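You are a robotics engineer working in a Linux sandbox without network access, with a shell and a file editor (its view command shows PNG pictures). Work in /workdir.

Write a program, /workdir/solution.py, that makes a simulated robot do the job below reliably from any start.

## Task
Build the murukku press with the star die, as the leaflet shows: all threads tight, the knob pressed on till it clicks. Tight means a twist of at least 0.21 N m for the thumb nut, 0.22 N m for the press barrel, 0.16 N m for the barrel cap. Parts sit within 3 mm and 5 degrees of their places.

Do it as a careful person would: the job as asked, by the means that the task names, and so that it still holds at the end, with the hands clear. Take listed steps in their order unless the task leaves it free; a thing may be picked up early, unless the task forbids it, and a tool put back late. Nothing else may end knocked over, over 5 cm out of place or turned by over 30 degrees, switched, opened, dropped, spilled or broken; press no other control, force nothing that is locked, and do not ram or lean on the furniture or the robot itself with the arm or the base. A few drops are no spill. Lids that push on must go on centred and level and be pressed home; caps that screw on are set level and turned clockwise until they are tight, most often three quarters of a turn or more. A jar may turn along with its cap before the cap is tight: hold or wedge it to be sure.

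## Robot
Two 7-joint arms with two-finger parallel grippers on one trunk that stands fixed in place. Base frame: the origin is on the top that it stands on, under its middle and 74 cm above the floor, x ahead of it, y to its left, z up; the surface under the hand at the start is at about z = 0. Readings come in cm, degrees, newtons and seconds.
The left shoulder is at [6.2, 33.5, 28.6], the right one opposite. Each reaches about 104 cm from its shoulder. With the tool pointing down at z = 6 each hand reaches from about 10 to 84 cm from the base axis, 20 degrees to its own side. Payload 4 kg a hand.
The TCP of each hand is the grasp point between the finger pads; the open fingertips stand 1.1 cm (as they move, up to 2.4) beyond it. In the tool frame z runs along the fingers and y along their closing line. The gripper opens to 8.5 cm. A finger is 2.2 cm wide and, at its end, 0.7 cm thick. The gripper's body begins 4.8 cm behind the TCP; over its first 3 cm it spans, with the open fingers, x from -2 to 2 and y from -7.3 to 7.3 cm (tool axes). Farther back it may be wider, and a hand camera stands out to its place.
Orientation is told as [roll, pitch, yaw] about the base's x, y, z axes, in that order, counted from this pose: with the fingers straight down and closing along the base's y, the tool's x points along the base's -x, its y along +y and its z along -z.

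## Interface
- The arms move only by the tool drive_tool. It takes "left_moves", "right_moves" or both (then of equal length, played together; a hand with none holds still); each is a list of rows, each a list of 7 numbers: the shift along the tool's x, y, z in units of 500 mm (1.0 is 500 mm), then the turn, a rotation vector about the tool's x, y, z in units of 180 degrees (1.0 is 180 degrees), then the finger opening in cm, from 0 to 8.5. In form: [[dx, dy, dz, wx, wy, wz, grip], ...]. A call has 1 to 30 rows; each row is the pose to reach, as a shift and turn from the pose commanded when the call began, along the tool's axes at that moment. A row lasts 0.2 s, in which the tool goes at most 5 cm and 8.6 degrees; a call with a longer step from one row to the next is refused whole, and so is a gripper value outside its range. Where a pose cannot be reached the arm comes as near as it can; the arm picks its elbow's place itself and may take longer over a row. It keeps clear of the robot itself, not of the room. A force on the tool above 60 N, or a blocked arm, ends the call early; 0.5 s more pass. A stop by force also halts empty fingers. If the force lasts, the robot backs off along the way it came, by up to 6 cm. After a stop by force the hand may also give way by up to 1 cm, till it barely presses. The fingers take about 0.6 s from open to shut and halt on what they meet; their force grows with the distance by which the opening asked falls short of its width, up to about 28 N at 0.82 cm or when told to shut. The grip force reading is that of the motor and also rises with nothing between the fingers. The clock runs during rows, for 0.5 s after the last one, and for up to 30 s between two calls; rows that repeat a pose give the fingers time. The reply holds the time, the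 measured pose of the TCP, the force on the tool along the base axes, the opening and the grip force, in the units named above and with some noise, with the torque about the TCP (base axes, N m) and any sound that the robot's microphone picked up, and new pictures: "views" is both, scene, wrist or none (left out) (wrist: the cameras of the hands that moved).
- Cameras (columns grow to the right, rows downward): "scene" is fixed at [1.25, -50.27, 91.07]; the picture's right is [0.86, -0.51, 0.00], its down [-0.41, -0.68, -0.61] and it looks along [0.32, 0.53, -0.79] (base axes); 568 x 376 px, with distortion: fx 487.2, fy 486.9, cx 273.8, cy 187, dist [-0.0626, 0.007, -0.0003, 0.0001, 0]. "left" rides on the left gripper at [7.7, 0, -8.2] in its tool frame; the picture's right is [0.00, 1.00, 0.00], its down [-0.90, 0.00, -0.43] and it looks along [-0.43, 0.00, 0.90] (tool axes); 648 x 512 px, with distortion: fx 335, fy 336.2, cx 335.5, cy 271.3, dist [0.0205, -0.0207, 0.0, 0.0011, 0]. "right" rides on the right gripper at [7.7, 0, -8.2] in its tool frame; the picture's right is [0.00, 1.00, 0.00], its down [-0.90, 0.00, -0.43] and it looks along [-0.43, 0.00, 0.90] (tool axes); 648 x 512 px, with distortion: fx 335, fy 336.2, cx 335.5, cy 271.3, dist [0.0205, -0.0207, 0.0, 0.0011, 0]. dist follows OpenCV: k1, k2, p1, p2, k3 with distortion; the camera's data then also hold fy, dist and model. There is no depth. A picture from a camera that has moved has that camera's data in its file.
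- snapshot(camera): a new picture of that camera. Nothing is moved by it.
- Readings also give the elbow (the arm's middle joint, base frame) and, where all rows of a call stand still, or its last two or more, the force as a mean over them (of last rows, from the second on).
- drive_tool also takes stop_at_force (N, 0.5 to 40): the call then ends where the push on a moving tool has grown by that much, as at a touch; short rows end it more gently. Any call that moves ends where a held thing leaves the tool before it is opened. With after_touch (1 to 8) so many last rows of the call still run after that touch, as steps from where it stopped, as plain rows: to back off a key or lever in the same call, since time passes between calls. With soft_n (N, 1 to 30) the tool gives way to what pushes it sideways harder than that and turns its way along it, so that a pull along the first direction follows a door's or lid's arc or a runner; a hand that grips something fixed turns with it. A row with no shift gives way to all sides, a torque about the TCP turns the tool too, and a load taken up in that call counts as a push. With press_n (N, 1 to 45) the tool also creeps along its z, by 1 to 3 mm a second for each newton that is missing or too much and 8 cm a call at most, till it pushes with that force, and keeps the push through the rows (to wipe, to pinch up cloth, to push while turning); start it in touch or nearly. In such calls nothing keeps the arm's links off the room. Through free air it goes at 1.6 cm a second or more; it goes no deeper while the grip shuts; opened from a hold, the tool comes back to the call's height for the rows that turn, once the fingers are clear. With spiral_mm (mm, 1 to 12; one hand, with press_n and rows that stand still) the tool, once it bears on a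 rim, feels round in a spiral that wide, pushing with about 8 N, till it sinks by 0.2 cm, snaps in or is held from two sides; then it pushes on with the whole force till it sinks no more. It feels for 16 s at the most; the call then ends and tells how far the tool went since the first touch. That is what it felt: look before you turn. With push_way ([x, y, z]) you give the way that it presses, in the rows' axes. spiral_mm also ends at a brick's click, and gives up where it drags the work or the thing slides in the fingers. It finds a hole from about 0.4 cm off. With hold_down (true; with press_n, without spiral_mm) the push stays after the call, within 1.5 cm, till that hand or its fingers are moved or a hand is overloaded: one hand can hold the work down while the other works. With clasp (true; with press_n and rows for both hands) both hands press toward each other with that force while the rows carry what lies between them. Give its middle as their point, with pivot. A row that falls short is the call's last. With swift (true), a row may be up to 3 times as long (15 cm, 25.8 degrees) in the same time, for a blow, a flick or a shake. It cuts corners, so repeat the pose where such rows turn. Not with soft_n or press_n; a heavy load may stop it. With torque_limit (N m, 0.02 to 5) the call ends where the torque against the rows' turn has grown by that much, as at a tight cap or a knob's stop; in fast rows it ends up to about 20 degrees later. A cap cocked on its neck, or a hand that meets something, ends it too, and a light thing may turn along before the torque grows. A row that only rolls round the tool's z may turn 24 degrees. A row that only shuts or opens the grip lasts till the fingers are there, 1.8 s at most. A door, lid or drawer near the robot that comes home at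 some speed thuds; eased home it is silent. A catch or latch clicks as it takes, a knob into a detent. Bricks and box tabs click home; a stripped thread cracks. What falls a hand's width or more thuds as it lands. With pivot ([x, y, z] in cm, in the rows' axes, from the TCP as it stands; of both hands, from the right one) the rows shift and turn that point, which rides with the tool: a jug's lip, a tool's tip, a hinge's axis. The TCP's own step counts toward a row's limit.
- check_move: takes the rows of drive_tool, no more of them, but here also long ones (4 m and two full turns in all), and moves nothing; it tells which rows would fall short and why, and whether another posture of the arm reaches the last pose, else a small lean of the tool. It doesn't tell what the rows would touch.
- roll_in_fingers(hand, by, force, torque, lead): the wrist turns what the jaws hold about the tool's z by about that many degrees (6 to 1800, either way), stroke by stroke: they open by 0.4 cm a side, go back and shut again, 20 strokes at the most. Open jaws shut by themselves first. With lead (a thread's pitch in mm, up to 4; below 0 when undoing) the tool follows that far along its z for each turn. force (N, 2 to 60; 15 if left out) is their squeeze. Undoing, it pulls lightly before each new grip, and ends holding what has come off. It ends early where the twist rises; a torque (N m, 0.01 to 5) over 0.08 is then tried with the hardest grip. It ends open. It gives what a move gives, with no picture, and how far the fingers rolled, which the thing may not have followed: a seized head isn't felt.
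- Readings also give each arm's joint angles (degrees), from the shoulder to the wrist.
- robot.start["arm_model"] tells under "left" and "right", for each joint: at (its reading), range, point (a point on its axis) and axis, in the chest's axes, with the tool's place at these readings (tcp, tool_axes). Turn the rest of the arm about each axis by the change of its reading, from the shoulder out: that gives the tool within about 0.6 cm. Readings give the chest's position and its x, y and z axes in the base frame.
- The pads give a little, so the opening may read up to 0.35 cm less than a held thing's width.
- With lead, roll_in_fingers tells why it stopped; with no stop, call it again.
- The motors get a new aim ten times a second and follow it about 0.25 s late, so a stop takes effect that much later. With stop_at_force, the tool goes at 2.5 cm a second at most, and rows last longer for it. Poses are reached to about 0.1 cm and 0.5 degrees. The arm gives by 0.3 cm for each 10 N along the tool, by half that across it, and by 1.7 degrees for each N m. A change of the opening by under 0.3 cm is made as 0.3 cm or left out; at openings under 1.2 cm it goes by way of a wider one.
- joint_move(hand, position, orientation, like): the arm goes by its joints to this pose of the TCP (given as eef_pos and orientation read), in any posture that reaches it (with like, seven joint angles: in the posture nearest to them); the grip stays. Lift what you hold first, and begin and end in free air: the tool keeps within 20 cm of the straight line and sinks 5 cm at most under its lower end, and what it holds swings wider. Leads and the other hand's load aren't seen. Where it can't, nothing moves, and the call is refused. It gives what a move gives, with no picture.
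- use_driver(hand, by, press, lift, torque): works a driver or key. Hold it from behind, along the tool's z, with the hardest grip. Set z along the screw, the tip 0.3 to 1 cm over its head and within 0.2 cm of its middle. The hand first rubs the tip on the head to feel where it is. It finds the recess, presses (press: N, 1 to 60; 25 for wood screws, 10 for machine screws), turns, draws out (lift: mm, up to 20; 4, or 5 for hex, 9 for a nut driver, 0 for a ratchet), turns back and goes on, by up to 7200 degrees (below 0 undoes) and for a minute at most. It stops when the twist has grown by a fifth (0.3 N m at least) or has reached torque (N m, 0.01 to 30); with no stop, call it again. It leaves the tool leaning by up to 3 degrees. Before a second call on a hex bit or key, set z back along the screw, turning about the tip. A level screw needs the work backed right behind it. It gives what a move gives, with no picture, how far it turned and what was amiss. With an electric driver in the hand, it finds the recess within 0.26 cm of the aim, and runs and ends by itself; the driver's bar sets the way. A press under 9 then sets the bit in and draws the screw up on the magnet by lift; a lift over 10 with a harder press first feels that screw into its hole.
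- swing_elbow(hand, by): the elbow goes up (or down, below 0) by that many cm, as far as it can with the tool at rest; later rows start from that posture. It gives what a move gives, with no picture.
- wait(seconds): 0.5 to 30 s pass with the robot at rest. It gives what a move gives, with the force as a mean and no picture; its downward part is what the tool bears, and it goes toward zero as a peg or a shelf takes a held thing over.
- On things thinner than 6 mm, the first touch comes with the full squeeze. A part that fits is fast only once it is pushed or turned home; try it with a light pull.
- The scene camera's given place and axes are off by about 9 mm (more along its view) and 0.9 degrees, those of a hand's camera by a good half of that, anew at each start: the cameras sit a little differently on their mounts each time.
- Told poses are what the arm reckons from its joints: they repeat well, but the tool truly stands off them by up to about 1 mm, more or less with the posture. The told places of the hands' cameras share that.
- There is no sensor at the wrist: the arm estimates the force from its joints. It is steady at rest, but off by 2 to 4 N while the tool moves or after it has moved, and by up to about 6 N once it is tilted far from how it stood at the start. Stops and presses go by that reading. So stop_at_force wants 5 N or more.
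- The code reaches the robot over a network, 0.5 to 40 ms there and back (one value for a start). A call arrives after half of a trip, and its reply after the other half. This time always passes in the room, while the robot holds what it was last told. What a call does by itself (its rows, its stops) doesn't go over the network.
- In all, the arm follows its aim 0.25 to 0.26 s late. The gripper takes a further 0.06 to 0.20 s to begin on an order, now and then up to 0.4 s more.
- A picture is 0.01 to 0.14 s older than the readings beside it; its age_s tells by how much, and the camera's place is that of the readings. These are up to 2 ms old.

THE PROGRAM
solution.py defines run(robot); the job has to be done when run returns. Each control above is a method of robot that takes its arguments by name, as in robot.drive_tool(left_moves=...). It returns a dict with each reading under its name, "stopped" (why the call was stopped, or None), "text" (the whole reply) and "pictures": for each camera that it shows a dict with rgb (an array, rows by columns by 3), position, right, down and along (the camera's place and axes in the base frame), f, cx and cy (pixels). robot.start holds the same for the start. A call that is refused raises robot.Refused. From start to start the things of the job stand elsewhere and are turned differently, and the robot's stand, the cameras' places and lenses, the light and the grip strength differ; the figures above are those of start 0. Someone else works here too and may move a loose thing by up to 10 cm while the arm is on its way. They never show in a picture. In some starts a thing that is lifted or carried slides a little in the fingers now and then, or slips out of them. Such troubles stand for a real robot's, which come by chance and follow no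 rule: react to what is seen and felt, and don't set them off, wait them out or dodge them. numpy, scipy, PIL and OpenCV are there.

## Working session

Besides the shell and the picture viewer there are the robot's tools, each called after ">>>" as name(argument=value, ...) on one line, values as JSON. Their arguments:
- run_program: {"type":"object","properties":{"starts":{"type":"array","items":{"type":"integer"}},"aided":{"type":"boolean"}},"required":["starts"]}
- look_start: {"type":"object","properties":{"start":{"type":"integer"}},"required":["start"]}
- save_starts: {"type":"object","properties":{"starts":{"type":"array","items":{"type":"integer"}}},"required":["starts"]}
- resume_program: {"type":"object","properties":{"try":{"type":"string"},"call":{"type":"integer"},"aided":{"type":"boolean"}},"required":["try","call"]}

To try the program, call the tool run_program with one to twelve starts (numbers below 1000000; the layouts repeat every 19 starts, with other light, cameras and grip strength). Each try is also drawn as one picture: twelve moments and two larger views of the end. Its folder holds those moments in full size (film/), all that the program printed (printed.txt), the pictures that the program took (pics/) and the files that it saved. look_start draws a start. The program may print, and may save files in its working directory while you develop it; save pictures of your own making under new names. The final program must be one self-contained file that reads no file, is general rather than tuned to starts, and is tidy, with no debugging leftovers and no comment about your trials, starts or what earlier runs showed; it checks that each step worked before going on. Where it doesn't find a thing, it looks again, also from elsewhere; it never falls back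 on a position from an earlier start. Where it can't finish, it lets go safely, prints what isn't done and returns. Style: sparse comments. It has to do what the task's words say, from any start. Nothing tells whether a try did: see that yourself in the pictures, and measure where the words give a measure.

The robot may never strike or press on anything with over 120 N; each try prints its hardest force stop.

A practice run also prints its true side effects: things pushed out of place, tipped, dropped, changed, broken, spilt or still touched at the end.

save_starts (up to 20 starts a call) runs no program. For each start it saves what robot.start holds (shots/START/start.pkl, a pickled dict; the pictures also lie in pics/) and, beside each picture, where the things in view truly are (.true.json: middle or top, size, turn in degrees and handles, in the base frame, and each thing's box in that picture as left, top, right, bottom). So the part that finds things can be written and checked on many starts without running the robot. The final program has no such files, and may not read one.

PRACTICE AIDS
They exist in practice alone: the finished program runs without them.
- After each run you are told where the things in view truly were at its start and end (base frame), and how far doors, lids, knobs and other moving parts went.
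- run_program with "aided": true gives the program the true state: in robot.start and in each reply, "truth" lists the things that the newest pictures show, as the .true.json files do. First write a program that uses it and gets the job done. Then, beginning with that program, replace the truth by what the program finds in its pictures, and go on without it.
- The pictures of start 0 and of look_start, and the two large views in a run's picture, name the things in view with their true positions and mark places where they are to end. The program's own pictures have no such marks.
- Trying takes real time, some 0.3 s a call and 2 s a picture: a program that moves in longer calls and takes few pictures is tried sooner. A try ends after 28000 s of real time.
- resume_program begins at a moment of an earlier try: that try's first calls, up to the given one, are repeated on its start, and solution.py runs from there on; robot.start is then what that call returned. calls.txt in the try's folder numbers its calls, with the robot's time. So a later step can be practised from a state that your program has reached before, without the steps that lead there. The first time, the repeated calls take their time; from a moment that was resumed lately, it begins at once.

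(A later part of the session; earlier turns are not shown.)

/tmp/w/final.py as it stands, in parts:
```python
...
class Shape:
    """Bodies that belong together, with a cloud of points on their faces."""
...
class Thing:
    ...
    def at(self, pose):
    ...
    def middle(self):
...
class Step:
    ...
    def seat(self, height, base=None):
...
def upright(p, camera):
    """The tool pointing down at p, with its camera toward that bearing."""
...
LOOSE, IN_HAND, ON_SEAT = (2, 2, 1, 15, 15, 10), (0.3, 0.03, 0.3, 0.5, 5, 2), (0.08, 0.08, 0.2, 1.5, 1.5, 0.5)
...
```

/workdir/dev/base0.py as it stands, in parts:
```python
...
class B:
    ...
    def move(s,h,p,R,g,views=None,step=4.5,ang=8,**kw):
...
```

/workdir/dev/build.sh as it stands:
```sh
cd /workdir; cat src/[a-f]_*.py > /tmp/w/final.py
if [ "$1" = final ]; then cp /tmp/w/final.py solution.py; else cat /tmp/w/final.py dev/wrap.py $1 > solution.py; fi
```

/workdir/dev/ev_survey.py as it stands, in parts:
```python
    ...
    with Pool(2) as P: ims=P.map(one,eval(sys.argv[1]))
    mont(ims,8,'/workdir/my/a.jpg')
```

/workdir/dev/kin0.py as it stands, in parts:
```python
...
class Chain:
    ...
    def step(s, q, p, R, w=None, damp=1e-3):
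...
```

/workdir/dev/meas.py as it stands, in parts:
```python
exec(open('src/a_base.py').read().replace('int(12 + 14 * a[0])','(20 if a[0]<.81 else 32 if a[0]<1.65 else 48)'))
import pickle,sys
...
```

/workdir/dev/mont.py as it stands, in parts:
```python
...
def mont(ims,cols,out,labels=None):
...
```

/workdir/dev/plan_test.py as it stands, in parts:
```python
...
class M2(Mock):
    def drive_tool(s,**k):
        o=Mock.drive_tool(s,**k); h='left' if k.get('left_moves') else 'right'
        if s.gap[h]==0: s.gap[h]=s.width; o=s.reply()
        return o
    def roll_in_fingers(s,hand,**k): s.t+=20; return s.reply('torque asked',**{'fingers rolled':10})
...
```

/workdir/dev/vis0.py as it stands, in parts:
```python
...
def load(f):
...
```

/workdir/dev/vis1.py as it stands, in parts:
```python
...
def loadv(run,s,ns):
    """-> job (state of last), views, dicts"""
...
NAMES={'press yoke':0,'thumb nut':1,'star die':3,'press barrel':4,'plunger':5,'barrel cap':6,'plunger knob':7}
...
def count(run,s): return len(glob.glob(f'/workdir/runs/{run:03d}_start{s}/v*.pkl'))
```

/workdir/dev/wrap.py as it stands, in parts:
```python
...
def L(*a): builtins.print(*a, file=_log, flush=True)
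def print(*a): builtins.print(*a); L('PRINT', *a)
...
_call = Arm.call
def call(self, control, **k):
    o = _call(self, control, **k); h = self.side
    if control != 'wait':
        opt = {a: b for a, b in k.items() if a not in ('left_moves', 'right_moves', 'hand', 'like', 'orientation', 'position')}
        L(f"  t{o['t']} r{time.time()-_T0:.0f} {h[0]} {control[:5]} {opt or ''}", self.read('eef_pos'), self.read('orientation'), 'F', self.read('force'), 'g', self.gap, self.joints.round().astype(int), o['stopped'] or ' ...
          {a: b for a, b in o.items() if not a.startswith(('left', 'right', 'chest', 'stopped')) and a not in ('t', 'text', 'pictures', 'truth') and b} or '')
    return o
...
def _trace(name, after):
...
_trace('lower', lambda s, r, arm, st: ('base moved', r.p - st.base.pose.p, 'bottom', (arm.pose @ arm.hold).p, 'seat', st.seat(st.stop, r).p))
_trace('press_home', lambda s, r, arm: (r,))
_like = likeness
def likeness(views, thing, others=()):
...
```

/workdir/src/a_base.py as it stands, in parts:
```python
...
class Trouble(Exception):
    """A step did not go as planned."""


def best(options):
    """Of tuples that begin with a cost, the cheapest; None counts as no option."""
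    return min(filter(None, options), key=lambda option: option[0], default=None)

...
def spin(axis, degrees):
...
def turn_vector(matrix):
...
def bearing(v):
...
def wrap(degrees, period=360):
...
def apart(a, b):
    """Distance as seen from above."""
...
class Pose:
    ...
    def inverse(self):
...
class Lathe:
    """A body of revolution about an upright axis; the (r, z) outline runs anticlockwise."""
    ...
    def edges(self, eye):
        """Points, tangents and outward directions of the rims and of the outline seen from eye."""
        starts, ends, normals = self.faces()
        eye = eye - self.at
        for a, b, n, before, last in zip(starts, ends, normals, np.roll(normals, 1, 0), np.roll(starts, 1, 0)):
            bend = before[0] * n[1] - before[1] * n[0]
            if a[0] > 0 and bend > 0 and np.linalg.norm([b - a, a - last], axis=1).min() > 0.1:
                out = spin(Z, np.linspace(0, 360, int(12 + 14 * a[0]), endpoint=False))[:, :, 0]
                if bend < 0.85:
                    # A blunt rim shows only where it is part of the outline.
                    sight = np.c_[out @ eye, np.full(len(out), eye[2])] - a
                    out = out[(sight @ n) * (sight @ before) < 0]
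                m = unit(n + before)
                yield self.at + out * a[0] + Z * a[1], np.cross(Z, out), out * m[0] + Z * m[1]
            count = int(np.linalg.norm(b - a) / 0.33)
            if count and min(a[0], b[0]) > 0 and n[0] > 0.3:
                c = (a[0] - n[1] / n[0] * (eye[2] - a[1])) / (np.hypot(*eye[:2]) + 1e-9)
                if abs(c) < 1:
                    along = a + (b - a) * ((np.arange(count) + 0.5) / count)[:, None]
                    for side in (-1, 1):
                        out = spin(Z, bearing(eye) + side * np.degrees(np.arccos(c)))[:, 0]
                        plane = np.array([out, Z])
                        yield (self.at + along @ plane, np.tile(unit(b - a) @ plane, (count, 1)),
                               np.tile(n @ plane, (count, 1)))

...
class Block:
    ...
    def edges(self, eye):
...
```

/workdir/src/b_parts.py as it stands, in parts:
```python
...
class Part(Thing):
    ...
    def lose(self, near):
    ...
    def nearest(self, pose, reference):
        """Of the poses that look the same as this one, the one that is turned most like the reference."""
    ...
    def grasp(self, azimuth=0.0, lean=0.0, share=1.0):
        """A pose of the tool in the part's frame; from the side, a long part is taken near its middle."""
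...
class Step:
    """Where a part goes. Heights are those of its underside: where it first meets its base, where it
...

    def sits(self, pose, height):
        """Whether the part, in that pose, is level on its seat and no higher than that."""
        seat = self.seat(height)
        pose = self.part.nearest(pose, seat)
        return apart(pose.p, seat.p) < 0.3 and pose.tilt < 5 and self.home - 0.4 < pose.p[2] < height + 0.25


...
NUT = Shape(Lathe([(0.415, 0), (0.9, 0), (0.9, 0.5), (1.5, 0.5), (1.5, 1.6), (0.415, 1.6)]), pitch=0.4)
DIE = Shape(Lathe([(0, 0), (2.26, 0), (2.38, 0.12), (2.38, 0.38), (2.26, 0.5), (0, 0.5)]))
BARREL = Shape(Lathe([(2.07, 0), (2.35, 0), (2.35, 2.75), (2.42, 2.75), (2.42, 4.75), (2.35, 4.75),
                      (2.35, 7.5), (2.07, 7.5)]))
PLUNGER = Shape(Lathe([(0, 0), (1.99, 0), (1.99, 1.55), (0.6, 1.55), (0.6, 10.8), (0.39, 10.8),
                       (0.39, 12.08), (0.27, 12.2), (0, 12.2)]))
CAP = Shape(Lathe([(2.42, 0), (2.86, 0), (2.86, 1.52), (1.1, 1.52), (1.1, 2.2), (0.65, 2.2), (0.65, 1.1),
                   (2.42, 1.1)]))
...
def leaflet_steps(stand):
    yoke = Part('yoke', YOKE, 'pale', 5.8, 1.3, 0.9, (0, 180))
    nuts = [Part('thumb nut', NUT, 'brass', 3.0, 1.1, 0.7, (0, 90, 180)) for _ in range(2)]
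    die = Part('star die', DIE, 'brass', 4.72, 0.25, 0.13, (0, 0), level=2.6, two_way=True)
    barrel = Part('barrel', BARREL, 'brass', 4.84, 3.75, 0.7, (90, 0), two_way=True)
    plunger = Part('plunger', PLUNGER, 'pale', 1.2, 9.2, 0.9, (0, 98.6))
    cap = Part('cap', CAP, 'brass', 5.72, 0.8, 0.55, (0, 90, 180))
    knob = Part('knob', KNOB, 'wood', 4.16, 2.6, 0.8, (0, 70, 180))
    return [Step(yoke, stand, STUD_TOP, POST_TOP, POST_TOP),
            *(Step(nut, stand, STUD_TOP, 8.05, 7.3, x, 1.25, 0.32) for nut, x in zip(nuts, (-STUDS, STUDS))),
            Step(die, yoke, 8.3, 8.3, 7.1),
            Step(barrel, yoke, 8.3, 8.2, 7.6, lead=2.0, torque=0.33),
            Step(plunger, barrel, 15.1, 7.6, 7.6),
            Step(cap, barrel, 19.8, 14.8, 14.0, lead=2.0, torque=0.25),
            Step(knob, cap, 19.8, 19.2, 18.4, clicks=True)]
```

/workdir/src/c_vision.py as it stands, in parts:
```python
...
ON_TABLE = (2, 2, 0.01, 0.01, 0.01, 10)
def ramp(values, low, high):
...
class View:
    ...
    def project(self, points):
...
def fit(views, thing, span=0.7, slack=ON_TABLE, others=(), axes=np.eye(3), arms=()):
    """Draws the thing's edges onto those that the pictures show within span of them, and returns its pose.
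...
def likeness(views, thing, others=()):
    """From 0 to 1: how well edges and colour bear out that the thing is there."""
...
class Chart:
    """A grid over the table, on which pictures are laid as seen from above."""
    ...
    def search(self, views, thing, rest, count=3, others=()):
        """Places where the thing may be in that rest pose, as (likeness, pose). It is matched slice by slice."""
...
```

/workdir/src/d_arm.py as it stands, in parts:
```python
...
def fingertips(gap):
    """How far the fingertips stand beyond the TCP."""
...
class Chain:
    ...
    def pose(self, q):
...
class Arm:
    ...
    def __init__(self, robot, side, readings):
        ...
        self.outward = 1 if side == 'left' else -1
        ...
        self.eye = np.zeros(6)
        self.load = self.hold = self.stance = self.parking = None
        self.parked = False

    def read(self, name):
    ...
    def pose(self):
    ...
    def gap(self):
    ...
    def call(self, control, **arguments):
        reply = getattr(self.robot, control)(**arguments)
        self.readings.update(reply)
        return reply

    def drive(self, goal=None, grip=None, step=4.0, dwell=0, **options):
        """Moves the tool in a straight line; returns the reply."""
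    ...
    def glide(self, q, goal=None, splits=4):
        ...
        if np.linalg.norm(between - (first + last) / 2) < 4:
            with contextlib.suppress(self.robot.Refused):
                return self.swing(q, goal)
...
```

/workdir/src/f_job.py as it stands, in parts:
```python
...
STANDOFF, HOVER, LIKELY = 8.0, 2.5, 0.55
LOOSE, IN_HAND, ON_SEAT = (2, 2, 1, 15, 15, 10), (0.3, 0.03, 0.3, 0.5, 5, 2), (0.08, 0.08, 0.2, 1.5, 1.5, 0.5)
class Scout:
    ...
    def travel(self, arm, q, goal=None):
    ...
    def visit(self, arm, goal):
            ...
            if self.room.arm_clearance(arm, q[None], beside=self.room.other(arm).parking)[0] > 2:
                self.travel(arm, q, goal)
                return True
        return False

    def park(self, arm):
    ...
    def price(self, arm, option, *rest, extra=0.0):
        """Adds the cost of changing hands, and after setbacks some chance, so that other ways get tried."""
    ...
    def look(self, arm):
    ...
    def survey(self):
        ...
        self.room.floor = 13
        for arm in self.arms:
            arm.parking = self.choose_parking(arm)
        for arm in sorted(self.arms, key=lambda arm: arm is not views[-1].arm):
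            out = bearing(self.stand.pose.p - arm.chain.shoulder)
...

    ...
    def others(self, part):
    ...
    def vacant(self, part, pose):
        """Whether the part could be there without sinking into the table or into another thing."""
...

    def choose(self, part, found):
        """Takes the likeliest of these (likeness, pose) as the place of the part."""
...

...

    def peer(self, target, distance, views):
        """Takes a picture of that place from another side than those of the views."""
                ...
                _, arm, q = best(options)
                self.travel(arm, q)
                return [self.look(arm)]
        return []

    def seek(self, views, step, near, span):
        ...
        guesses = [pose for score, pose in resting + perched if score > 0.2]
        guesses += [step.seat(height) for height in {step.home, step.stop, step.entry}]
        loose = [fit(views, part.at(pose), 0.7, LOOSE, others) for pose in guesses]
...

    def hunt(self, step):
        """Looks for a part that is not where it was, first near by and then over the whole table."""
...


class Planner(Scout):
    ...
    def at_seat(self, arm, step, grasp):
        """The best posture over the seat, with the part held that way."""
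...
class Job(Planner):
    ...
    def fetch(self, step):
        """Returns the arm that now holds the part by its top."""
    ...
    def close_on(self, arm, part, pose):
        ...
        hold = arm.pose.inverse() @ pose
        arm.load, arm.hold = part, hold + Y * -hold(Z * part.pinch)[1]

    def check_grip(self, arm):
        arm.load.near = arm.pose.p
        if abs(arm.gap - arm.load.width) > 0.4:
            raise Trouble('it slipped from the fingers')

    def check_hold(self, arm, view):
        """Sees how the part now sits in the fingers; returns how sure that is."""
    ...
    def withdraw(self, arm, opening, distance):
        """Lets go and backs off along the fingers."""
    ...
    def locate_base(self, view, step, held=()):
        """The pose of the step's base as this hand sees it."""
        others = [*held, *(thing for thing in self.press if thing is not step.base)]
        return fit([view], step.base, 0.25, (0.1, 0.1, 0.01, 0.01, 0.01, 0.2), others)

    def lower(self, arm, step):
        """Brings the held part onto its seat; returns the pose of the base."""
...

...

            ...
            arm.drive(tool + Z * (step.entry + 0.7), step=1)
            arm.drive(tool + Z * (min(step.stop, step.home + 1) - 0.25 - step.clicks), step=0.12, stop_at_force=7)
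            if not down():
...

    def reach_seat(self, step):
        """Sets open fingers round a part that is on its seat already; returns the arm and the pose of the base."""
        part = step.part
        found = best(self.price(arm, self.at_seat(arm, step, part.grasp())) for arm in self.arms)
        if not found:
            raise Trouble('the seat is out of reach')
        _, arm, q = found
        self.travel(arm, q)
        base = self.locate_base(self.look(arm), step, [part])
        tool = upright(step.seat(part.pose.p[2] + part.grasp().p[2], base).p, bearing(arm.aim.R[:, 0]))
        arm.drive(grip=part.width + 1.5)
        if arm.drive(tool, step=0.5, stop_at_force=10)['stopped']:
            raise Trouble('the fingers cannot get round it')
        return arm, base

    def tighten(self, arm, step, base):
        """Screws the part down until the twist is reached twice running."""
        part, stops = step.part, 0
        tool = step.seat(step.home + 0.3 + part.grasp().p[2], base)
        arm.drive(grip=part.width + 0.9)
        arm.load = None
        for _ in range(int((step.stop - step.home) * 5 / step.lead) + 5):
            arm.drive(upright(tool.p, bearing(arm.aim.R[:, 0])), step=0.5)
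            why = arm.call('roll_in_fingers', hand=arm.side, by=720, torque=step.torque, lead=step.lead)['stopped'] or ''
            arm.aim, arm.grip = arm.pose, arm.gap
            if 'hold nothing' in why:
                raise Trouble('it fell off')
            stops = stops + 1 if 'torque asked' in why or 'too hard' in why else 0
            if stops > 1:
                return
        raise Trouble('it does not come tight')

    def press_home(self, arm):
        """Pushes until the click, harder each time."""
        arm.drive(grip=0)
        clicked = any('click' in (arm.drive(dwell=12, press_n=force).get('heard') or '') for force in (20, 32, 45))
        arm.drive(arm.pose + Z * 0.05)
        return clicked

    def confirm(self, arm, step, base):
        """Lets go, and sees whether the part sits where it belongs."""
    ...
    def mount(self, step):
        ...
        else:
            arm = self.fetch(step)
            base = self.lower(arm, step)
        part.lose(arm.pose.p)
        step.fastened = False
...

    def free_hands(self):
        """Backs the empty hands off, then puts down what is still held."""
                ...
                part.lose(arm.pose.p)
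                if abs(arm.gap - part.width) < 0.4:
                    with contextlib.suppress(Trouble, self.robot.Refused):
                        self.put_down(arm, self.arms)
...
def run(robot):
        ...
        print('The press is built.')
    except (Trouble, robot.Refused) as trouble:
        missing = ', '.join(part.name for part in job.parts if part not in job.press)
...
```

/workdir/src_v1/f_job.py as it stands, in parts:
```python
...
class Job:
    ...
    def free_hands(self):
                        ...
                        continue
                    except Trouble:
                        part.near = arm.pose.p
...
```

```bash
cd /workdir && export OMP_NUM_THREADS=1 OPENBLAS_NUM_THREADS=1 && cat > dev/ev_still.py <<'EOF'
exec(open('/workdir/dev/vis1.py').read())
from multiprocessing import Pool
from collections import defaultdict
cv2.setNumThreads(1)
def one(a):
    run,s=a; out=[]; rng=np.random.default_rng(s); seen=defaultdict(int)
    for n in range(7,count(run,s)+1):
        d=pickle.load(open(f'/workdir/runs/{run:03d}_start{s}/v{n:03d}.pkl','rb'))
        if d['who'] not in('fetch','pick','lower','hand_over','put_down','confirm'): continue
        seen[d['who'],d['step']]+=1
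        if seen[d['who'],d['step']]>2: continue
        j,vs,ds=loadv(run,s,n); part=j.parts[d['step']]; v=vs[0]; st=j.steps[d['step']]
        if d['who'] in('fetch','pick'):
            if not part.pose or not any(t['name'] in NAMES and apart(t['centre'],part.middle)<.5 for t in d['truth'] or []): continue
            o=j.others(part); good=likeness(vs,part.at(fit(vs,part,.45,others=o)),o); bad=0
            for k in range(8):
                th=part.at(part.pose+spin(Z,rng.uniform(0,360))[:,0]*rng.choice([.8,1.3,2,3.5])); p=fit(vs,th,.45,others=o)
                if apart(p.p,part.pose.p)>.4: bad=max(bad,likeness(vs,part.at(p),o))
            out.append((d['who'],part.name,round(part.pose.tilt/45)*45,good,bad,s,n))
        elif d['who']=='confirm':
            def sc(h): 
                th=part.at(fit(vs,part.at(st.seat(h)),.25,ON_SEAT,j.press)); return likeness(vs,th,j.press),th.pose
            g,p=sc(st.home); out.append((d['who'],part.name,0,g,abs(p.p[2]-st.home),s,n))
        else:
            h=v.arm.hold; g=j.check_hold(v.arm,v); out.append(('hold',part.name,0,g,np.linalg.norm(turn_vector(h.R.T@v.arm.hold.R)),s,n))
    return out
with Pool(2) as P: R=sum(P.map(one,eval(sys.argv[1])),[])
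D=defaultdict(list)
for r in R: D[r[:3]].append(r[3:])
for k,x in sorted(D.items()): x=np.array(x); print(*k,len(x),'good',np.percentile(x[:,0],[0,20,50]),x[x[:,0].argmin(),2:].astype(int),'bad/dev',np.percentile(x[:,1],[50,80,100]),x[x[:,1].argmax(),2:].astype(int))
EOF
time python3 dev/ev_still.py "[(11,s) for s in (3,7,8,15,16,18,23)]+[(10,s) for s in (0,1,9,12)]"
```

```text
confirm barrel 0 4 good [0.66 0.68 0.69] [18 31] bad/dev [0.1  0.12 0.16] [ 16 155]
confirm cap 0 2 good [0.71 0.71 0.71] [23 33] bad/dev [0.08 0.09 0.1 ] [ 7 43]
confirm knob 0 2 good [0.88 0.88 0.89] [ 7 52] bad/dev [0.03 0.04 0.04] [23 48]
confirm plunger 0 2 good [0.7  0.73 0.77] [23 29] bad/dev [0.03 0.04 0.04] [ 7 39]
confirm star die 0 11 good [0.   0.   0.73] [ 7 20] bad/dev [0.15 0.21 0.25] [18 20]
confirm thumb nut 0 8 good [0.59 0.66 0.79] [ 0 21] bad/dev [0.04 0.06 0.07] [ 0 18]
confirm yoke 0 11 good [0.74 0.8  0.82] [15 16] bad/dev [0.03 0.07 0.11] [12 15]
fetch barrel 0 1 good [0.73 0.73 0.73] [12 27] bad/dev [0.4 0.4 0.4] [12 27]
fetch barrel 90 20 good [0.68 0.69 0.72] [ 1 30] bad/dev [0.4  0.46 0.65] [18 24]
fetch cap 0 2 good [0.85 0.85 0.86] [23 30] bad/dev [0.3  0.3  0.31] [23 30]
fetch knob 0 3 good [0.9  0.91 0.92] [23 34] bad/dev [0.19 0.21 0.23] [ 7 49]
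fetch knob 90 1 good [0.83 0.83 0.83] [23 39] bad/dev [0.4 0.4 0.4] [23 39]
fetch plunger 0 3 good [0.75 0.78 0.83] [ 7 36] bad/dev [0.29 0.31 0.33] [ 7 31]
fetch star die 0 12 good [0.47 0.55 0.64] [15 21] bad/dev [0.3  0.35 0.44] [23 17]
fetch thumb nut 0 9 good [0.82 0.84 0.88] [ 1 21] bad/dev [0.2  0.33 0.39] [ 9 27]
fetch yoke 0 13 good [0.73 0.74 0.78] [ 9 13] bad/dev [0.31 0.33 0.37] [23 13]
hold barrel 0 19 good [0.6  0.64 0.71] [ 3 26] bad/dev [0.52 0.99 3.47] [ 16 154]
hold cap 0 2 good [0.68 0.68 0.7 ] [ 7 42] bad/dev [0.86 0.93 0.97] [ 7 42]
hold knob 0 5 good [0.76 0.77 0.83] [23 43] bad/dev [0.42 1.37 2.48] [23 41]
hold plunger 0 2 good [0.83 0.85 0.87] [ 7 38] bad/dev [0.22 0.24 0.25] [ 7 38]
hold star die 0 11 good [0.75 0.8  0.82] [18 19] bad/dev [2.36 2.83 4.01] [ 7 19]
hold thumb nut 0 9 good [0.82 0.84 0.85] [12 20] bad/dev [0.22 0.34 0.47] [ 1 22]
hold yoke 0 13 good [0.67 0.77 0.79] [ 9 17] bad/dev [0.31 0.36 2.57] [ 7 15]
pick barrel 90 13 good [0.49 0.58 0.61] [ 7 22] bad/dev [0.35 0.39 0.43] [ 3 22]
pick cap 0 2 good [0.72 0.73 0.74] [ 7 41] bad/dev [0.22 0.24 0.25] [23 31]
pick knob 0 2 good [0.82 0.84 0.88] [23 35] bad/dev [0.19 0.22 0.24] [23 35]
pick knob 90 1 good [0.66 0.66 0.66] [23 40] bad/dev [0.29 0.29 0.29] [23 40]
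pick plunger 0 3 good [0.79 0.79 0.79] [ 7 37] bad/dev [0.31 0.39 0.45] [ 7 32]
pick star die 0 7 good [0.5  0.55 0.57] [23 18] bad/dev [0.23 0.28 0.29] [16 18]
pick yoke 0 7 good [0.67 0.75 0.76] [23 14] bad/dev [0.2  0.22 0.23] [16 14]
real	0m32.122s
user	1m0.150s
sys	0m0.428s
```

```bash
cd /workdir && export OMP_NUM_THREADS=1 OPENBLAS_NUM_THREADS=1 && python3 - <<'EOF'
def sub(f,a,b):
    s=open(f).read(); assert s.count(a)==1,(f,a,s.count(a)); open(f,'w').write(s.replace(a,b))
sub('src/a_base.py','''            bend = before[0] * n[1] - before[1] * n[0]
            if a[0] > 0 and bend > 0 and np.linalg.norm([b - a, a - last], axis=1).min() > 0.1:
''','''            bend, width = before[0] * n[1] - before[1] * n[0], np.linalg.norm([b - a, a - last], axis=1).min()
            if a[0] > 0 and bend > 0 and width > 0.1:
''')
sub('src/a_base.py','''                if bend < 0.85:
                    # A blunt rim shows''','''                if bend < 0.85 and width > 0.5:
                    # A rounded rim shows''')
EOF
python3 dev/ev_still.py "[(11,s) for s in (3,7,8,15,16,18,23)]+[(10,s) for s in (0,1,9,12)]" | grep -E "die|yoke"
cat > /tmp/w/t4.py <<'EOF'
exec(open('/workdir/dev/vis1.py').read())
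ims=[]
for r,s,n in ((11,7,22),(11,16,22),(11,18,24),(11,3,26),(11,18,31),(10,0,21)):
    j,vs,ds=loadv(r,s,n); v=vs[0]; d=ds[0]; p=j.parts[d['step']]
    if d['hold']: j.check_hold(v.arm,v); th=p.at(v.tool@v.arm.hold)
    elif p.pose: th=p.at(fit([v],p,.45))
    else: th=p.at(fit([v],p.at(j.steps[d['step']].seat(j.steps[d['step']].home)),.25,ON_SEAT,j.press))
    f=v.edges(th,j.others(p),3); sc=f[3]*ramp(np.abs(f[2]),2,.8)
    print(likeness([v],th,j.others(p)),sc.mean(),len(sc))
    im=cv2.resize(v.picture['rgb'][...,::-1],None,fx=2,fy=2,interpolation=cv2.INTER_CUBIC)
    for q,a in zip((v.project(f[0])+.5)*2-.5,sc): cv2.circle(im,tuple(np.round(q).astype(int).tolist()),1,(0,int(255*a),int(255*(1-a))),-1)
    c=(v.project(th.middle[None])[0]*2).astype(int); h=215; im=cv2.copyMakeBorder(im,h,h,h,h,0); ims.append(im[c[1]:c[1]+2*h,c[0]:c[0]+2*h])
mont(ims,3,'my/a.jpg')
EOF
python3 /tmp/w/t4.py
```

```text
confirm star die 0 11 good [0.68 0.78 0.8 ] [23 20] bad/dev [0.05 0.09 0.16] [12 24]
confirm yoke 0 11 good [0.76 0.79 0.82] [15 16] bad/dev [0.02 0.06 0.11] [12 15]
fetch star die 0 12 good [0.51 0.63 0.66] [15 17] bad/dev [0.28 0.32 0.34] [23 17]
fetch yoke 0 13 good [0.73 0.74 0.76] [ 9 16] bad/dev [0.34 0.34 0.38] [23 13]
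hold star die 0 11 good [0.74 0.78 0.8 ] [18 19] bad/dev [0.58 0.79 0.91] [ 8 19]
hold yoke 0 13 good [0.68 0.77 0.8 ] [ 9 17] bad/dev [0.26 0.37 2.55] [ 7 15]
pick star die 0 7 good [0.66 0.73 0.76] [23 18] bad/dev [0.23 0.23 0.25] [16 18]
pick yoke 0 7 good [0.69 0.76 0.77] [23 14] bad/dev [0.19 0.22 0.23] [ 8 14]
0.4947427373213899 0.5082973328644419 146
0.5766480356220185 0.5954008172682631 123
0.6899630380650493 0.7087375425021935 147
0.6003743229103425 0.6203868003406873 120
0.6642755969878458 0.6842538104310893 133
0.5895171420354592 0.6222680943707625 72
```

View /workdir/my/a.jpg

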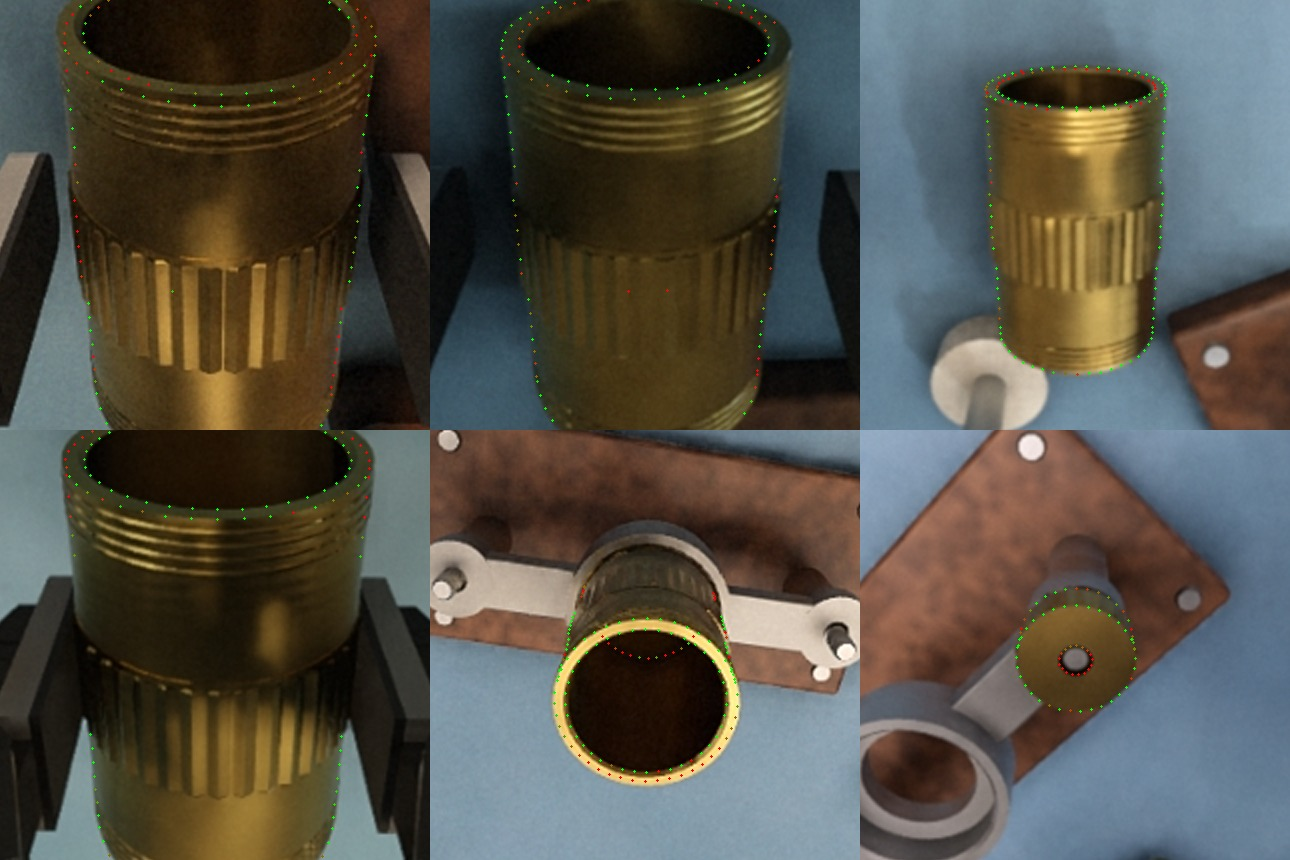

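```bash
cd /workdir && export OMP_NUM_THREADS=1 OPENBLAS_NUM_THREADS=1 && cat > dev/refine.py <<'EOF'
exec(open('/workdir/dev/vis1.py').read())
from collections import defaultdict
cv2.setNumThreads(1)
M={'barrel':(4,[2.07,2.4,2.35,2.42,7.5,.8],lambda a:Shape(Lathe([(a[0],0),(a[1],0),(a[1],a[5]),(a[2],a[5]),(a[2],2.75),(a[3],2.75),(a[3],4.75),(a[2],4.75),(a[2],a[4]-a[5]),(a[1],a[4]-a[5]),(a[1],a[4]),(a[0],a[4])]))),
'nut':(1,[.415,.9,.5,1.5,1.6],lambda a:Shape(Lathe([(a[0],0),(a[1],0),(a[1],a[2]),(a[3],a[2]),(a[3],a[4]),(a[0],a[4])]),pitch=.4)),
'cap':(6,[2.86,1.52,1.1,2.2,.65],lambda a:Shape(Lathe([(2.42,0),(a[0],0),(a[0],a[1]),(a[2],a[1]),(a[2],a[3]),(a[4],a[3]),(a[4],1.1),(2.42,1.1)]))),
'die':(3,[2.26,2.38,.12,.5],lambda a:Shape(Lathe([(0,0),(a[0],0),(a[1],a[2]),(a[1],a[3]-a[2]),(a[0],a[3]),(0,a[3])])))}
k,a,mk=M[sys.argv[1]]; data=[]
for run,s in [(11,s) for s in (3,7,8,15,16,18,23)]+[(10,s) for s in (0,1,9,12)]:
    seen=defaultdict(int)
    for n in range(7,count(run,s)+1):
        d=pickle.load(open(f'/workdir/runs/{run:03d}_start{s}/v{n:03d}.pkl','rb'))
        if d['step']!=k or d['who'] not in('fetch','pick','lower','hand_over','confirm') or (run==10 and k==4): continue
        seen[d['who']]+=1
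        if seen[d['who']]>1: continue
        j,vs,ds=loadv(run,s,n); p=j.parts[k]; v=vs[0]
        if d['hold']: j.check_hold(v.arm,v); data.append((v,p.at(v.tool@v.arm.hold),IN_HAND,v.tool.R,[]))
        elif d['who']=='confirm': data.append((v,p.at(fit(vs,p.at(j.steps[k].seat(j.steps[k].home)),.25,ON_SEAT,j.press)),ON_SEAT,np.eye(3),j.press))
        elif p.pose:
            th=p.at(fit(vs,p,.45))
            if likeness(vs,th)>.4: data.append((v,th,ON_TABLE,np.eye(3),[]))
def score(a):
    sh=mk(a); r=[]
    for v,th,sl,ax,o in data:
        t=Thing(sh,th.pose,th.colour); r.append(likeness([v],t.at(fit([v],t,.2,sl,o,ax)),o))
    return np.array(r)
a=np.array(a); b=score(a); print(len(data),b.mean(),b.min())
for d in (.05,.025):
    for i in range(len(a)):
        for sg in (1,-1):
            while True:
                c=a.copy(); c[i]+=sg*d; r=score(c)
                if r.mean()>b.mean()+.001: a,b=c,r
                else: break
    print(a.round(3).tolist(),b.mean(),b.min())
EOF
(python3 dev/refine.py barrel; python3 dev/refine.py cap) > /tmp/w/r1 & (python3 dev/refine.py nut; python3 dev/refine.py die) > /tmp/w/r2; wait; cat /tmp/w/r1 /tmp/w/r2
```

```text
26 0.6957624841275921 0.5416817104628493
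[2.12, 2.4, 2.4, 2.47, 7.5, 0.85] 0.7251425667283338 0.562312899900714
[2.12, 2.4, 2.4, 2.47, 7.5, 0.85] 0.7251425667283338 0.562312899900714
8 0.7545881219669401 0.6841428242216671
[2.86, 1.57, 1.1, 2.15, 0.65] 0.7811351216529571 0.7155077323957496
[2.86, 1.545, 1.125, 2.125, 0.65] 0.7880204841156995 0.7215493130115945
12 0.8303299282503517 0.6240104958741811
[0.415, 0.9, 0.5, 1.5, 1.65] 0.8341410679084168 0.6324691917551192
[0.415, 0.9, 0.475, 1.5, 1.65] 0.8359170509031947 0.620614077536422
40 0.7532087041785779 0.5218421053794914
[2.26, 2.38, 0.12, 0.55] 0.7560556423557535 0.5162579168216669
[2.26, 2.355, 0.12, 0.55] 0.7724567541215326 0.530724009133077
```

```bash
cd /workdir && cat > /tmp/w/sub.py <<'EOF'
def sub(f,a,b):
    f='/workdir/'+f; s=open(f).read(); assert s.count(a)==1,(f,a,s.count(a)); open(f,'w').write(s.replace(a,b))
def between(f,a,b,new):
    f='/workdir/'+f; s=open(f).read(); assert s.count(a)==1,(a,s.count(a)); i=s.index(a); k=s.index(b,i); open(f,'w').write(s[:i]+new+s[k:])
EOF
cp /tmp/w/sub.py dev/sub.py; python3 - <<'EOF'
exec(open('/workdir/dev/sub.py').read())
B,D,F='src/b_parts.py','src/d_arm.py','src/f_job.py'
sub(B,'''BARREL = Shape(Lathe([(2.07, 0), (2.35, 0), (2.35, 2.75), (2.42, 2.75), (2.42, 4.75), (2.35, 4.75),
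                      (2.35, 7.5), (2.07, 7.5)]))''','''BARREL = Shape(Lathe([(2.1, 0), (2.4, 0), (2.4, 2.75), (2.46, 2.75), (2.46, 4.75), (2.4, 4.75), (2.4, 7.5),
                      (2.1, 7.5)]))''')
sub(B,'''(2.86, 1.52), (1.1, 1.52), (1.1, 2.2), (0.65, 2.2), (0.65, 1.1),''','''(2.86, 1.55), (1.1, 1.55), (1.1, 2.15), (0.65, 2.15), (0.65, 1.1),''')
sub(B,'''(2.26, 0), (2.38, 0.12), (2.38, 0.38), (2.26, 0.5), (0, 0.5)''','''(2.25, 0), (2.36, 0.12), (2.36, 0.4), (2.25, 0.52), (0, 0.52)''')
sub(B,'Step(knob, cap, 19.8, 19.2, 18.4, clicks=True)','Step(knob, cap, 19.8, 18.7, 18.4, clicks=True)')
between(B,'    def sits(self, pose, height):','\n\n# -----','''    def meets(self, pose, height, leeway=0.8, lean=25):
        """Whether the part, in that pose, is on its seat and no higher than that."""
        seat, middle = self.seat(height), self.part.shape.middle
        pose = self.part.nearest(pose, seat)
        return (apart(pose(middle), seat.p) < leeway and pose.tilt < lean
                and self.home - 0.4 < pose(middle)[2] - middle[2] < height + 0.25)

    def done(self, pose):
        return self.meets(pose, self.home, 0.35, 5) and self.fastened == self.fastens
''')
sub(D,'''        self.load = self.hold = self.stance = self.parking = None
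        self.parked = False
''','''        self.load = self.hold = self.pinch = self.stance = self.parking = None
        self.parked = self.clicked = False
''')
sub(D,'''        self.readings.update(reply)
''','''        self.readings.update(reply)
        self.clicked |= any(sound in str(reply.get('heard')) for sound in ('click', 'snap'))
''')
sub(F,'''                self.travel(arm, q, goal)
                return True
        return False
''','''                with contextlib.suppress(Trouble):
                    self.travel(arm, q, goal)
                    return True
        return False
''')
sub(D,'''        reply = getattr(self.robot, control)(**arguments)
''','''        try:
            reply = getattr(self.robot, control)(**arguments)
        except self.robot.Refused as refusal:
            raise Refusal(refusal) from refusal
''')
sub(D,'contextlib.suppress(self.robot.Refused)','contextlib.suppress(Refusal)')
sub('src/a_base.py','''    """A step did not go as planned."""
''','''    """A step did not go as planned."""


class Refusal(Trouble):
    """The robot turned a call down and did not move."""
''')
s=open('/workdir/'+F).read().replace('(Trouble, self.robot.Refused)','(Trouble)').replace('(Trouble, robot.Refused)','(Trouble)').replace('except (Trouble)','except Trouble'); open('/workdir/'+F,'w').write(s)
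between(F,'    def choose(self, part, found):','    def peer(','''    def likeliest(self, part, found):
        """Of these (likeness, pose), the best pose that the part can have."""
        found = best((-score, pose) for score, pose in found if score > LIKELY and self.vacant(part, pose))
        return found and found[1]

    def still_there(self, view, part, within):
        """Sets the part's pose right by the picture and tells whether it is about where it was."""
        before, others = part.pose, self.others(part)
        pose = fit([view], part, 0.45, others=others)
        score = likeness([view], part.at(pose), others)
        rivals = Chart(part.middle, (14, 14), 0.2).search([view], part, before + part.middle * [-1, -1, 0], 3, others)
        pose = self.likeliest(part, [rival for rival in rivals if rival[0] > score + 0.05]) or score > 0.4 and pose
        part.lose(part.middle)
        if not pose:
            return False
        part.pose = part.nearest(pose, before)
        return apart(part.pose.p, before.p) < within and np.linalg.norm(turn_vector(part.pose.R @ before.R.T)) < 8

''')
between(F,'        guesses += [step.seat(height)','    def hunt(','''        seats = [step.seat(height) for height in {step.home, step.stop, step.entry}]
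        for poses, span, slack, doubt in ((guesses + seats, 0.7, LOOSE, 0.04), (seats, 0.3, ON_SEAT, 0)):
            poses = [fit(views, part.at(pose), span, slack, others) for pose in poses]
            resting += [(likeness(views, part.at(pose), others) - doubt, pose) for pose in poses]
        part.pose = self.likeliest(part, resting)
        return bool(part.pose)

''')
sub(F,'''        arm.load, arm.hold = part, hold + Y * -hold(Z * part.pinch)[1]
''','''        arm.load, arm.hold, arm.pinch = part, hold + Y * -hold(Z * part.pinch)[1], arm.gap
''')
sub(F,'abs(arm.gap - arm.load.width) > 0.4','abs(arm.gap - arm.pinch) > 0.28')
sub(F,'(min(step.stop, step.home + 1) - 0.25 - step.clicks)','(step.stop - 0.35)')
between(F,'    def reach_seat(self, step):','    def free_hands(','''    def reach_seat(self, step):
        """Brings an open hand over a part that is on its seat; returns the arm and the pose of the base."""
        found = best(self.price(arm, self.at_seat(arm, step, step.part.grasp())) for arm in self.arms)
        if not found:
            raise Trouble('the seat is out of reach')
        _, arm, q = found
        self.travel(arm, q)
        return arm, self.locate_base(self.look(arm), step, [step.part])

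    def roll(self, arm, step, base, **how):
        """Centres the open fingers on the part and turns it; returns why that ended."""
        arm.drive(grip=max(arm.grip, step.part.width + 0.9))
        arm.load = None
        tool = upright(step.seat(step.home + 0.3 + step.part.grasp().p[2], base).p, bearing(arm.aim.R[:, 0]))
        if arm.drive(tool, step=0.5, stop_at_force=14)['stopped']:
            raise Trouble('the fingers cannot get round it')
        why = arm.call('roll_in_fingers', hand=arm.side, **how)['stopped'] or ''
        arm.aim, arm.grip = arm.pose, arm.gap
        if 'hold nothing' in why:
            raise Trouble('it fell off')
        return why

    def tighten(self, arm, step, base):
        """Screws the part down until the twist is reached twice running; one that jammed is backed off first."""
        if step.fastened:
            step.fastened = False
            self.roll(arm, step, base, by=-720, force=40, torque=2 * step.torque, lead=-step.lead)
        stops = 0
        for _ in range(int((step.stop - step.home) * 5 / step.lead) + 5):
            why = self.roll(arm, step, base, by=720, torque=step.torque, lead=step.lead)
            stops = stops + 1 if 'torque asked' in why or 'too hard' in why else 0
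            if stops > 1:
                step.fastened = True
                return
        raise Trouble('it does not come tight')

    def push(self, arm, step, base, forces):
        """Pushes on top of the part with shut fingers, harder each time, until it clicks."""
        part = step.part
        arm.drive(grip=max(arm.grip, part.width + 1.2))
        arm.load = None
        top = step.stop + 2 * part.shape.middle[2] + fingertips(0)
        over = upright(step.seat(top + 1, base).p, bearing(arm.aim.R[:, 0]))
        arm.drive(over, step=1.5)
        arm.drive(grip=0)
        arm.drive(over + Z * (step.home - step.stop - 1.2), step=0.15, stop_at_force=6)
        for force in forces:
            arm.drive(dwell=8, press_n=force)
            if arm.clicked or arm.pose.p[2] < top + step.home - step.stop - 1:
                break
        arm.drive(over, step=0.5)
        step.fastened = step.clicks and (arm.clicked or step.fastened)

    def confirm(self, arm, step, base):
        """Lets go, and sees whether the part sits where it belongs."""
        part = step.part
        top = max(thing.pose(thing.shape.cloud)[:, 2].max() for thing in (*self.press, part.at(step.seat(step.stop))))
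        self.withdraw(arm, max(arm.grip, part.width + 1.2), top + 5.5 - arm.aim.p[2])
        view = self.look(arm)
        seen = part.at(fit([view], part.at(step.seat(step.home, base)), 0.25, ON_SEAT, self.press))
        pose = step.base.pose @ base.inverse() @ seen.pose
        if likeness([view], seen, self.press) < 0.45 or not step.done(pose):
            raise Trouble('it is not home')
        part.pose = pose

    def mount(self, step):
        part = step.part
        if not part.pose:
            self.hunt(step)
        if step.done(part.pose):
            return
        for arm in self.arms:
            arm.clicked = False
        askew = (step.fastens or part is self.die) and step.meets(part.pose, step.stop)
        if askew:
            arm, base = self.reach_seat(step)
        else:
            step.fastened = False
            arm = self.fetch(step)
            arm.clicked = False
            base = self.lower(arm, step)
        part.lose(arm.pose.p)
        if step.lead:
            self.tighten(arm, step, base)
        elif step.clicks or askew:
            self.push(arm, step, base, (14, 24, 34, 45) if step.clicks else (8,))
        self.confirm(arm, step, base)

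''')
sub(F,'''        for arm in self.arms:
            arm.clicked = False
''','')
sub(F,'''        self.travel(arm, q)
        return arm, self.locate_base''','''        self.travel(arm, q)
        return arm, self.locate_base''')
sub(F,'''            arm = self.fetch(step)
            arm.clicked = False
''','''            arm = self.fetch(step)
''')
sub(F,'''        held = ''','') if 0 else None
sub(F,'''        """The pose of the step's base as this hand sees it."""
''','''        """The pose of the step's base as this hand sees it."""
        view.arm.clicked = False
''') if 0 else None
sub(F,'if abs(arm.gap - part.width) < 0.4:','if arm.gap > 0.5:')
sub('dev/wrap.py',"_trace('press_home', lambda s, r, arm: (r,))\n","")
sub('dev/wrap.py',"""    o = _call(self, control, **k); h = self.side
""","""    h = self.side
    try: o = _call(self, control, **k)
    except Refusal as e: L('  REFUSED', h, control, e, np.round(k.get('like', 0))); raise
""")
EOF
grep -n "clicked" src/*.py
```

```text
src/d_arm.py:120:        self.parked = self.clicked = False
src/d_arm.py:148:        self.clicked |= any(sound in str(reply.get('heard')) for sound in ('click', 'snap'))
src/f_job.py:549:            if arm.clicked or arm.pose.p[2] < top + step.home - step.stop - 1:
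src/f_job.py:552:        step.fastened = step.clicks and (arm.clicked or step.fastened)
```

```bash
cd /workdir && export OMP_NUM_THREADS=1 OPENBLAS_NUM_THREADS=1 && python3 - <<'EOF'
exec(open('/workdir/dev/sub.py').read())
F='src/f_job.py'
sub(F,'''            part = step.part
            for self.setbacks in range(6):''','''            part = step.part
            for arm in self.arms:
                arm.clicked = False
            for self.setbacks in range(6):''')
sub('dev/plan_test.py',"        if s.gap[h]==0: s.gap[h]=s.width; o=s.reply()","        if s.gap[h]==0: s.gap[h]=s.width; o=s.reply()\n        if k.get('press_n'): o['heard']='snap'")
EOF
(time python3 dev/plan_test.py "range(19)") 2>&1 | cut -c1-200; python3 dev/ev_still.py "[(11,s) for s in (3,7,8,15,16,18,23)]+[(10,s) for s in (0,1,9,12)]" | grep -E "barrel|cap|die"
```

```text
0 504 210 12s rrel90:l0/c2.0 H[57. 12.  9.]0s
1 528 229 14s yoke0:r20/c4.4 ->[58. -7.] rrel90:l0/c1.8 H[44.  3.  6.]2s
2 503 208 12s rrel90:l0/c2.6 H[51.  2.  6.]1s
3 499 213 12s rrel90:r0/c2.5 H[44.  9.  6.]1s
4 505 205 13s rrel90:r0/c4.6 H[51. 10.  6.]1s
5 490 206 12s rrel90:r0/c3.7 H[ 53. -27.   6.]0s
6 485 201 12s rrel90:l0/c3.5 H[ 51. -22.   6.]0s
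7 509 208 14s rrel90:l15/c1.4 H[44. 15.  6.]1s
8 567 246 13s rrel90:l0/c4.0 H[ 44. -21.   6.]1s knob0:r20/c3.8 ->[ 40. -34.]
9 585 254 17s yoke0:l40/c3.2 ->[19. 65.]  nut0:l20/c1.5 ->[31. 53.] rrel90:l0/c2.6 H[44.  3.  6.]1s
10 508 203 13s rrel90:l0/c4.1 H[ 53. -21.   6.]1s
11 524 215 12s rrel90:r0/c2.4 H[ 53. -27.   6.]0s
12 498 204 14s rrel90:l0/c4.0 H[ 53. -21.   6.]0s
13 521 219 12s rrel90:r0/c2.7 H[44.  9.  6.]1s
14 484 202 12s rrel90:l0/c3.3 H[ 53. -21.   6.]0s
15 525 233 18s rrel90:r15/c0.9 H[44. 21.  6.]1s cap0:l20/c4.4 ->[ 34. -16.]
16 514 214 14s rrel90:l15/c1.1 H[ 33. -10.   6.]2s
18 524 214 13s rrel90:l0/c1.1 H[23. 26.  9.]1s
17 508 219 17s  nut0:r20/c4.1 ->[37. 14.] rrel90:r0/c2.5 H[ 28. -26.   6.]1s

real	2m10.530s
user	4m16.038s
sys	0m0.219smultiprocessing.pool.RemoteTraceback: 
"""
Traceback (most recent call last):
  File "/workdir/dev/ev_still.py", line 25, in one
    h=v.arm.hold; g=j.check_hold(v.arm,v); out.append(('hold',part.name,0,g,np.linalg.norm(turn_vector(h.R.T@v.arm.hold.R)),s,n))
                    ~~~~~~~~~~~~^^^^^^^^^
  File "<string>", line 1322, in check_hold
  File "<string>", line 1316, in check_grip
TypeError: unsupported operand type(s) for -: 'float' and 'NoneType'
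"""

The above exception was the direct cause of the following exception:

Traceback (most recent call last):
  File "/workdir/dev/ev_still.py", line 27, in <module>
    with Pool(2) as P: R=sum(P.map(one,eval(sys.argv[1])),[])
                             ~~~~~^^^^^^^^^^^^^^^^^^^^^^^
TypeError: unsupported operand type(s) for -: 'float' and 'NoneType'
```

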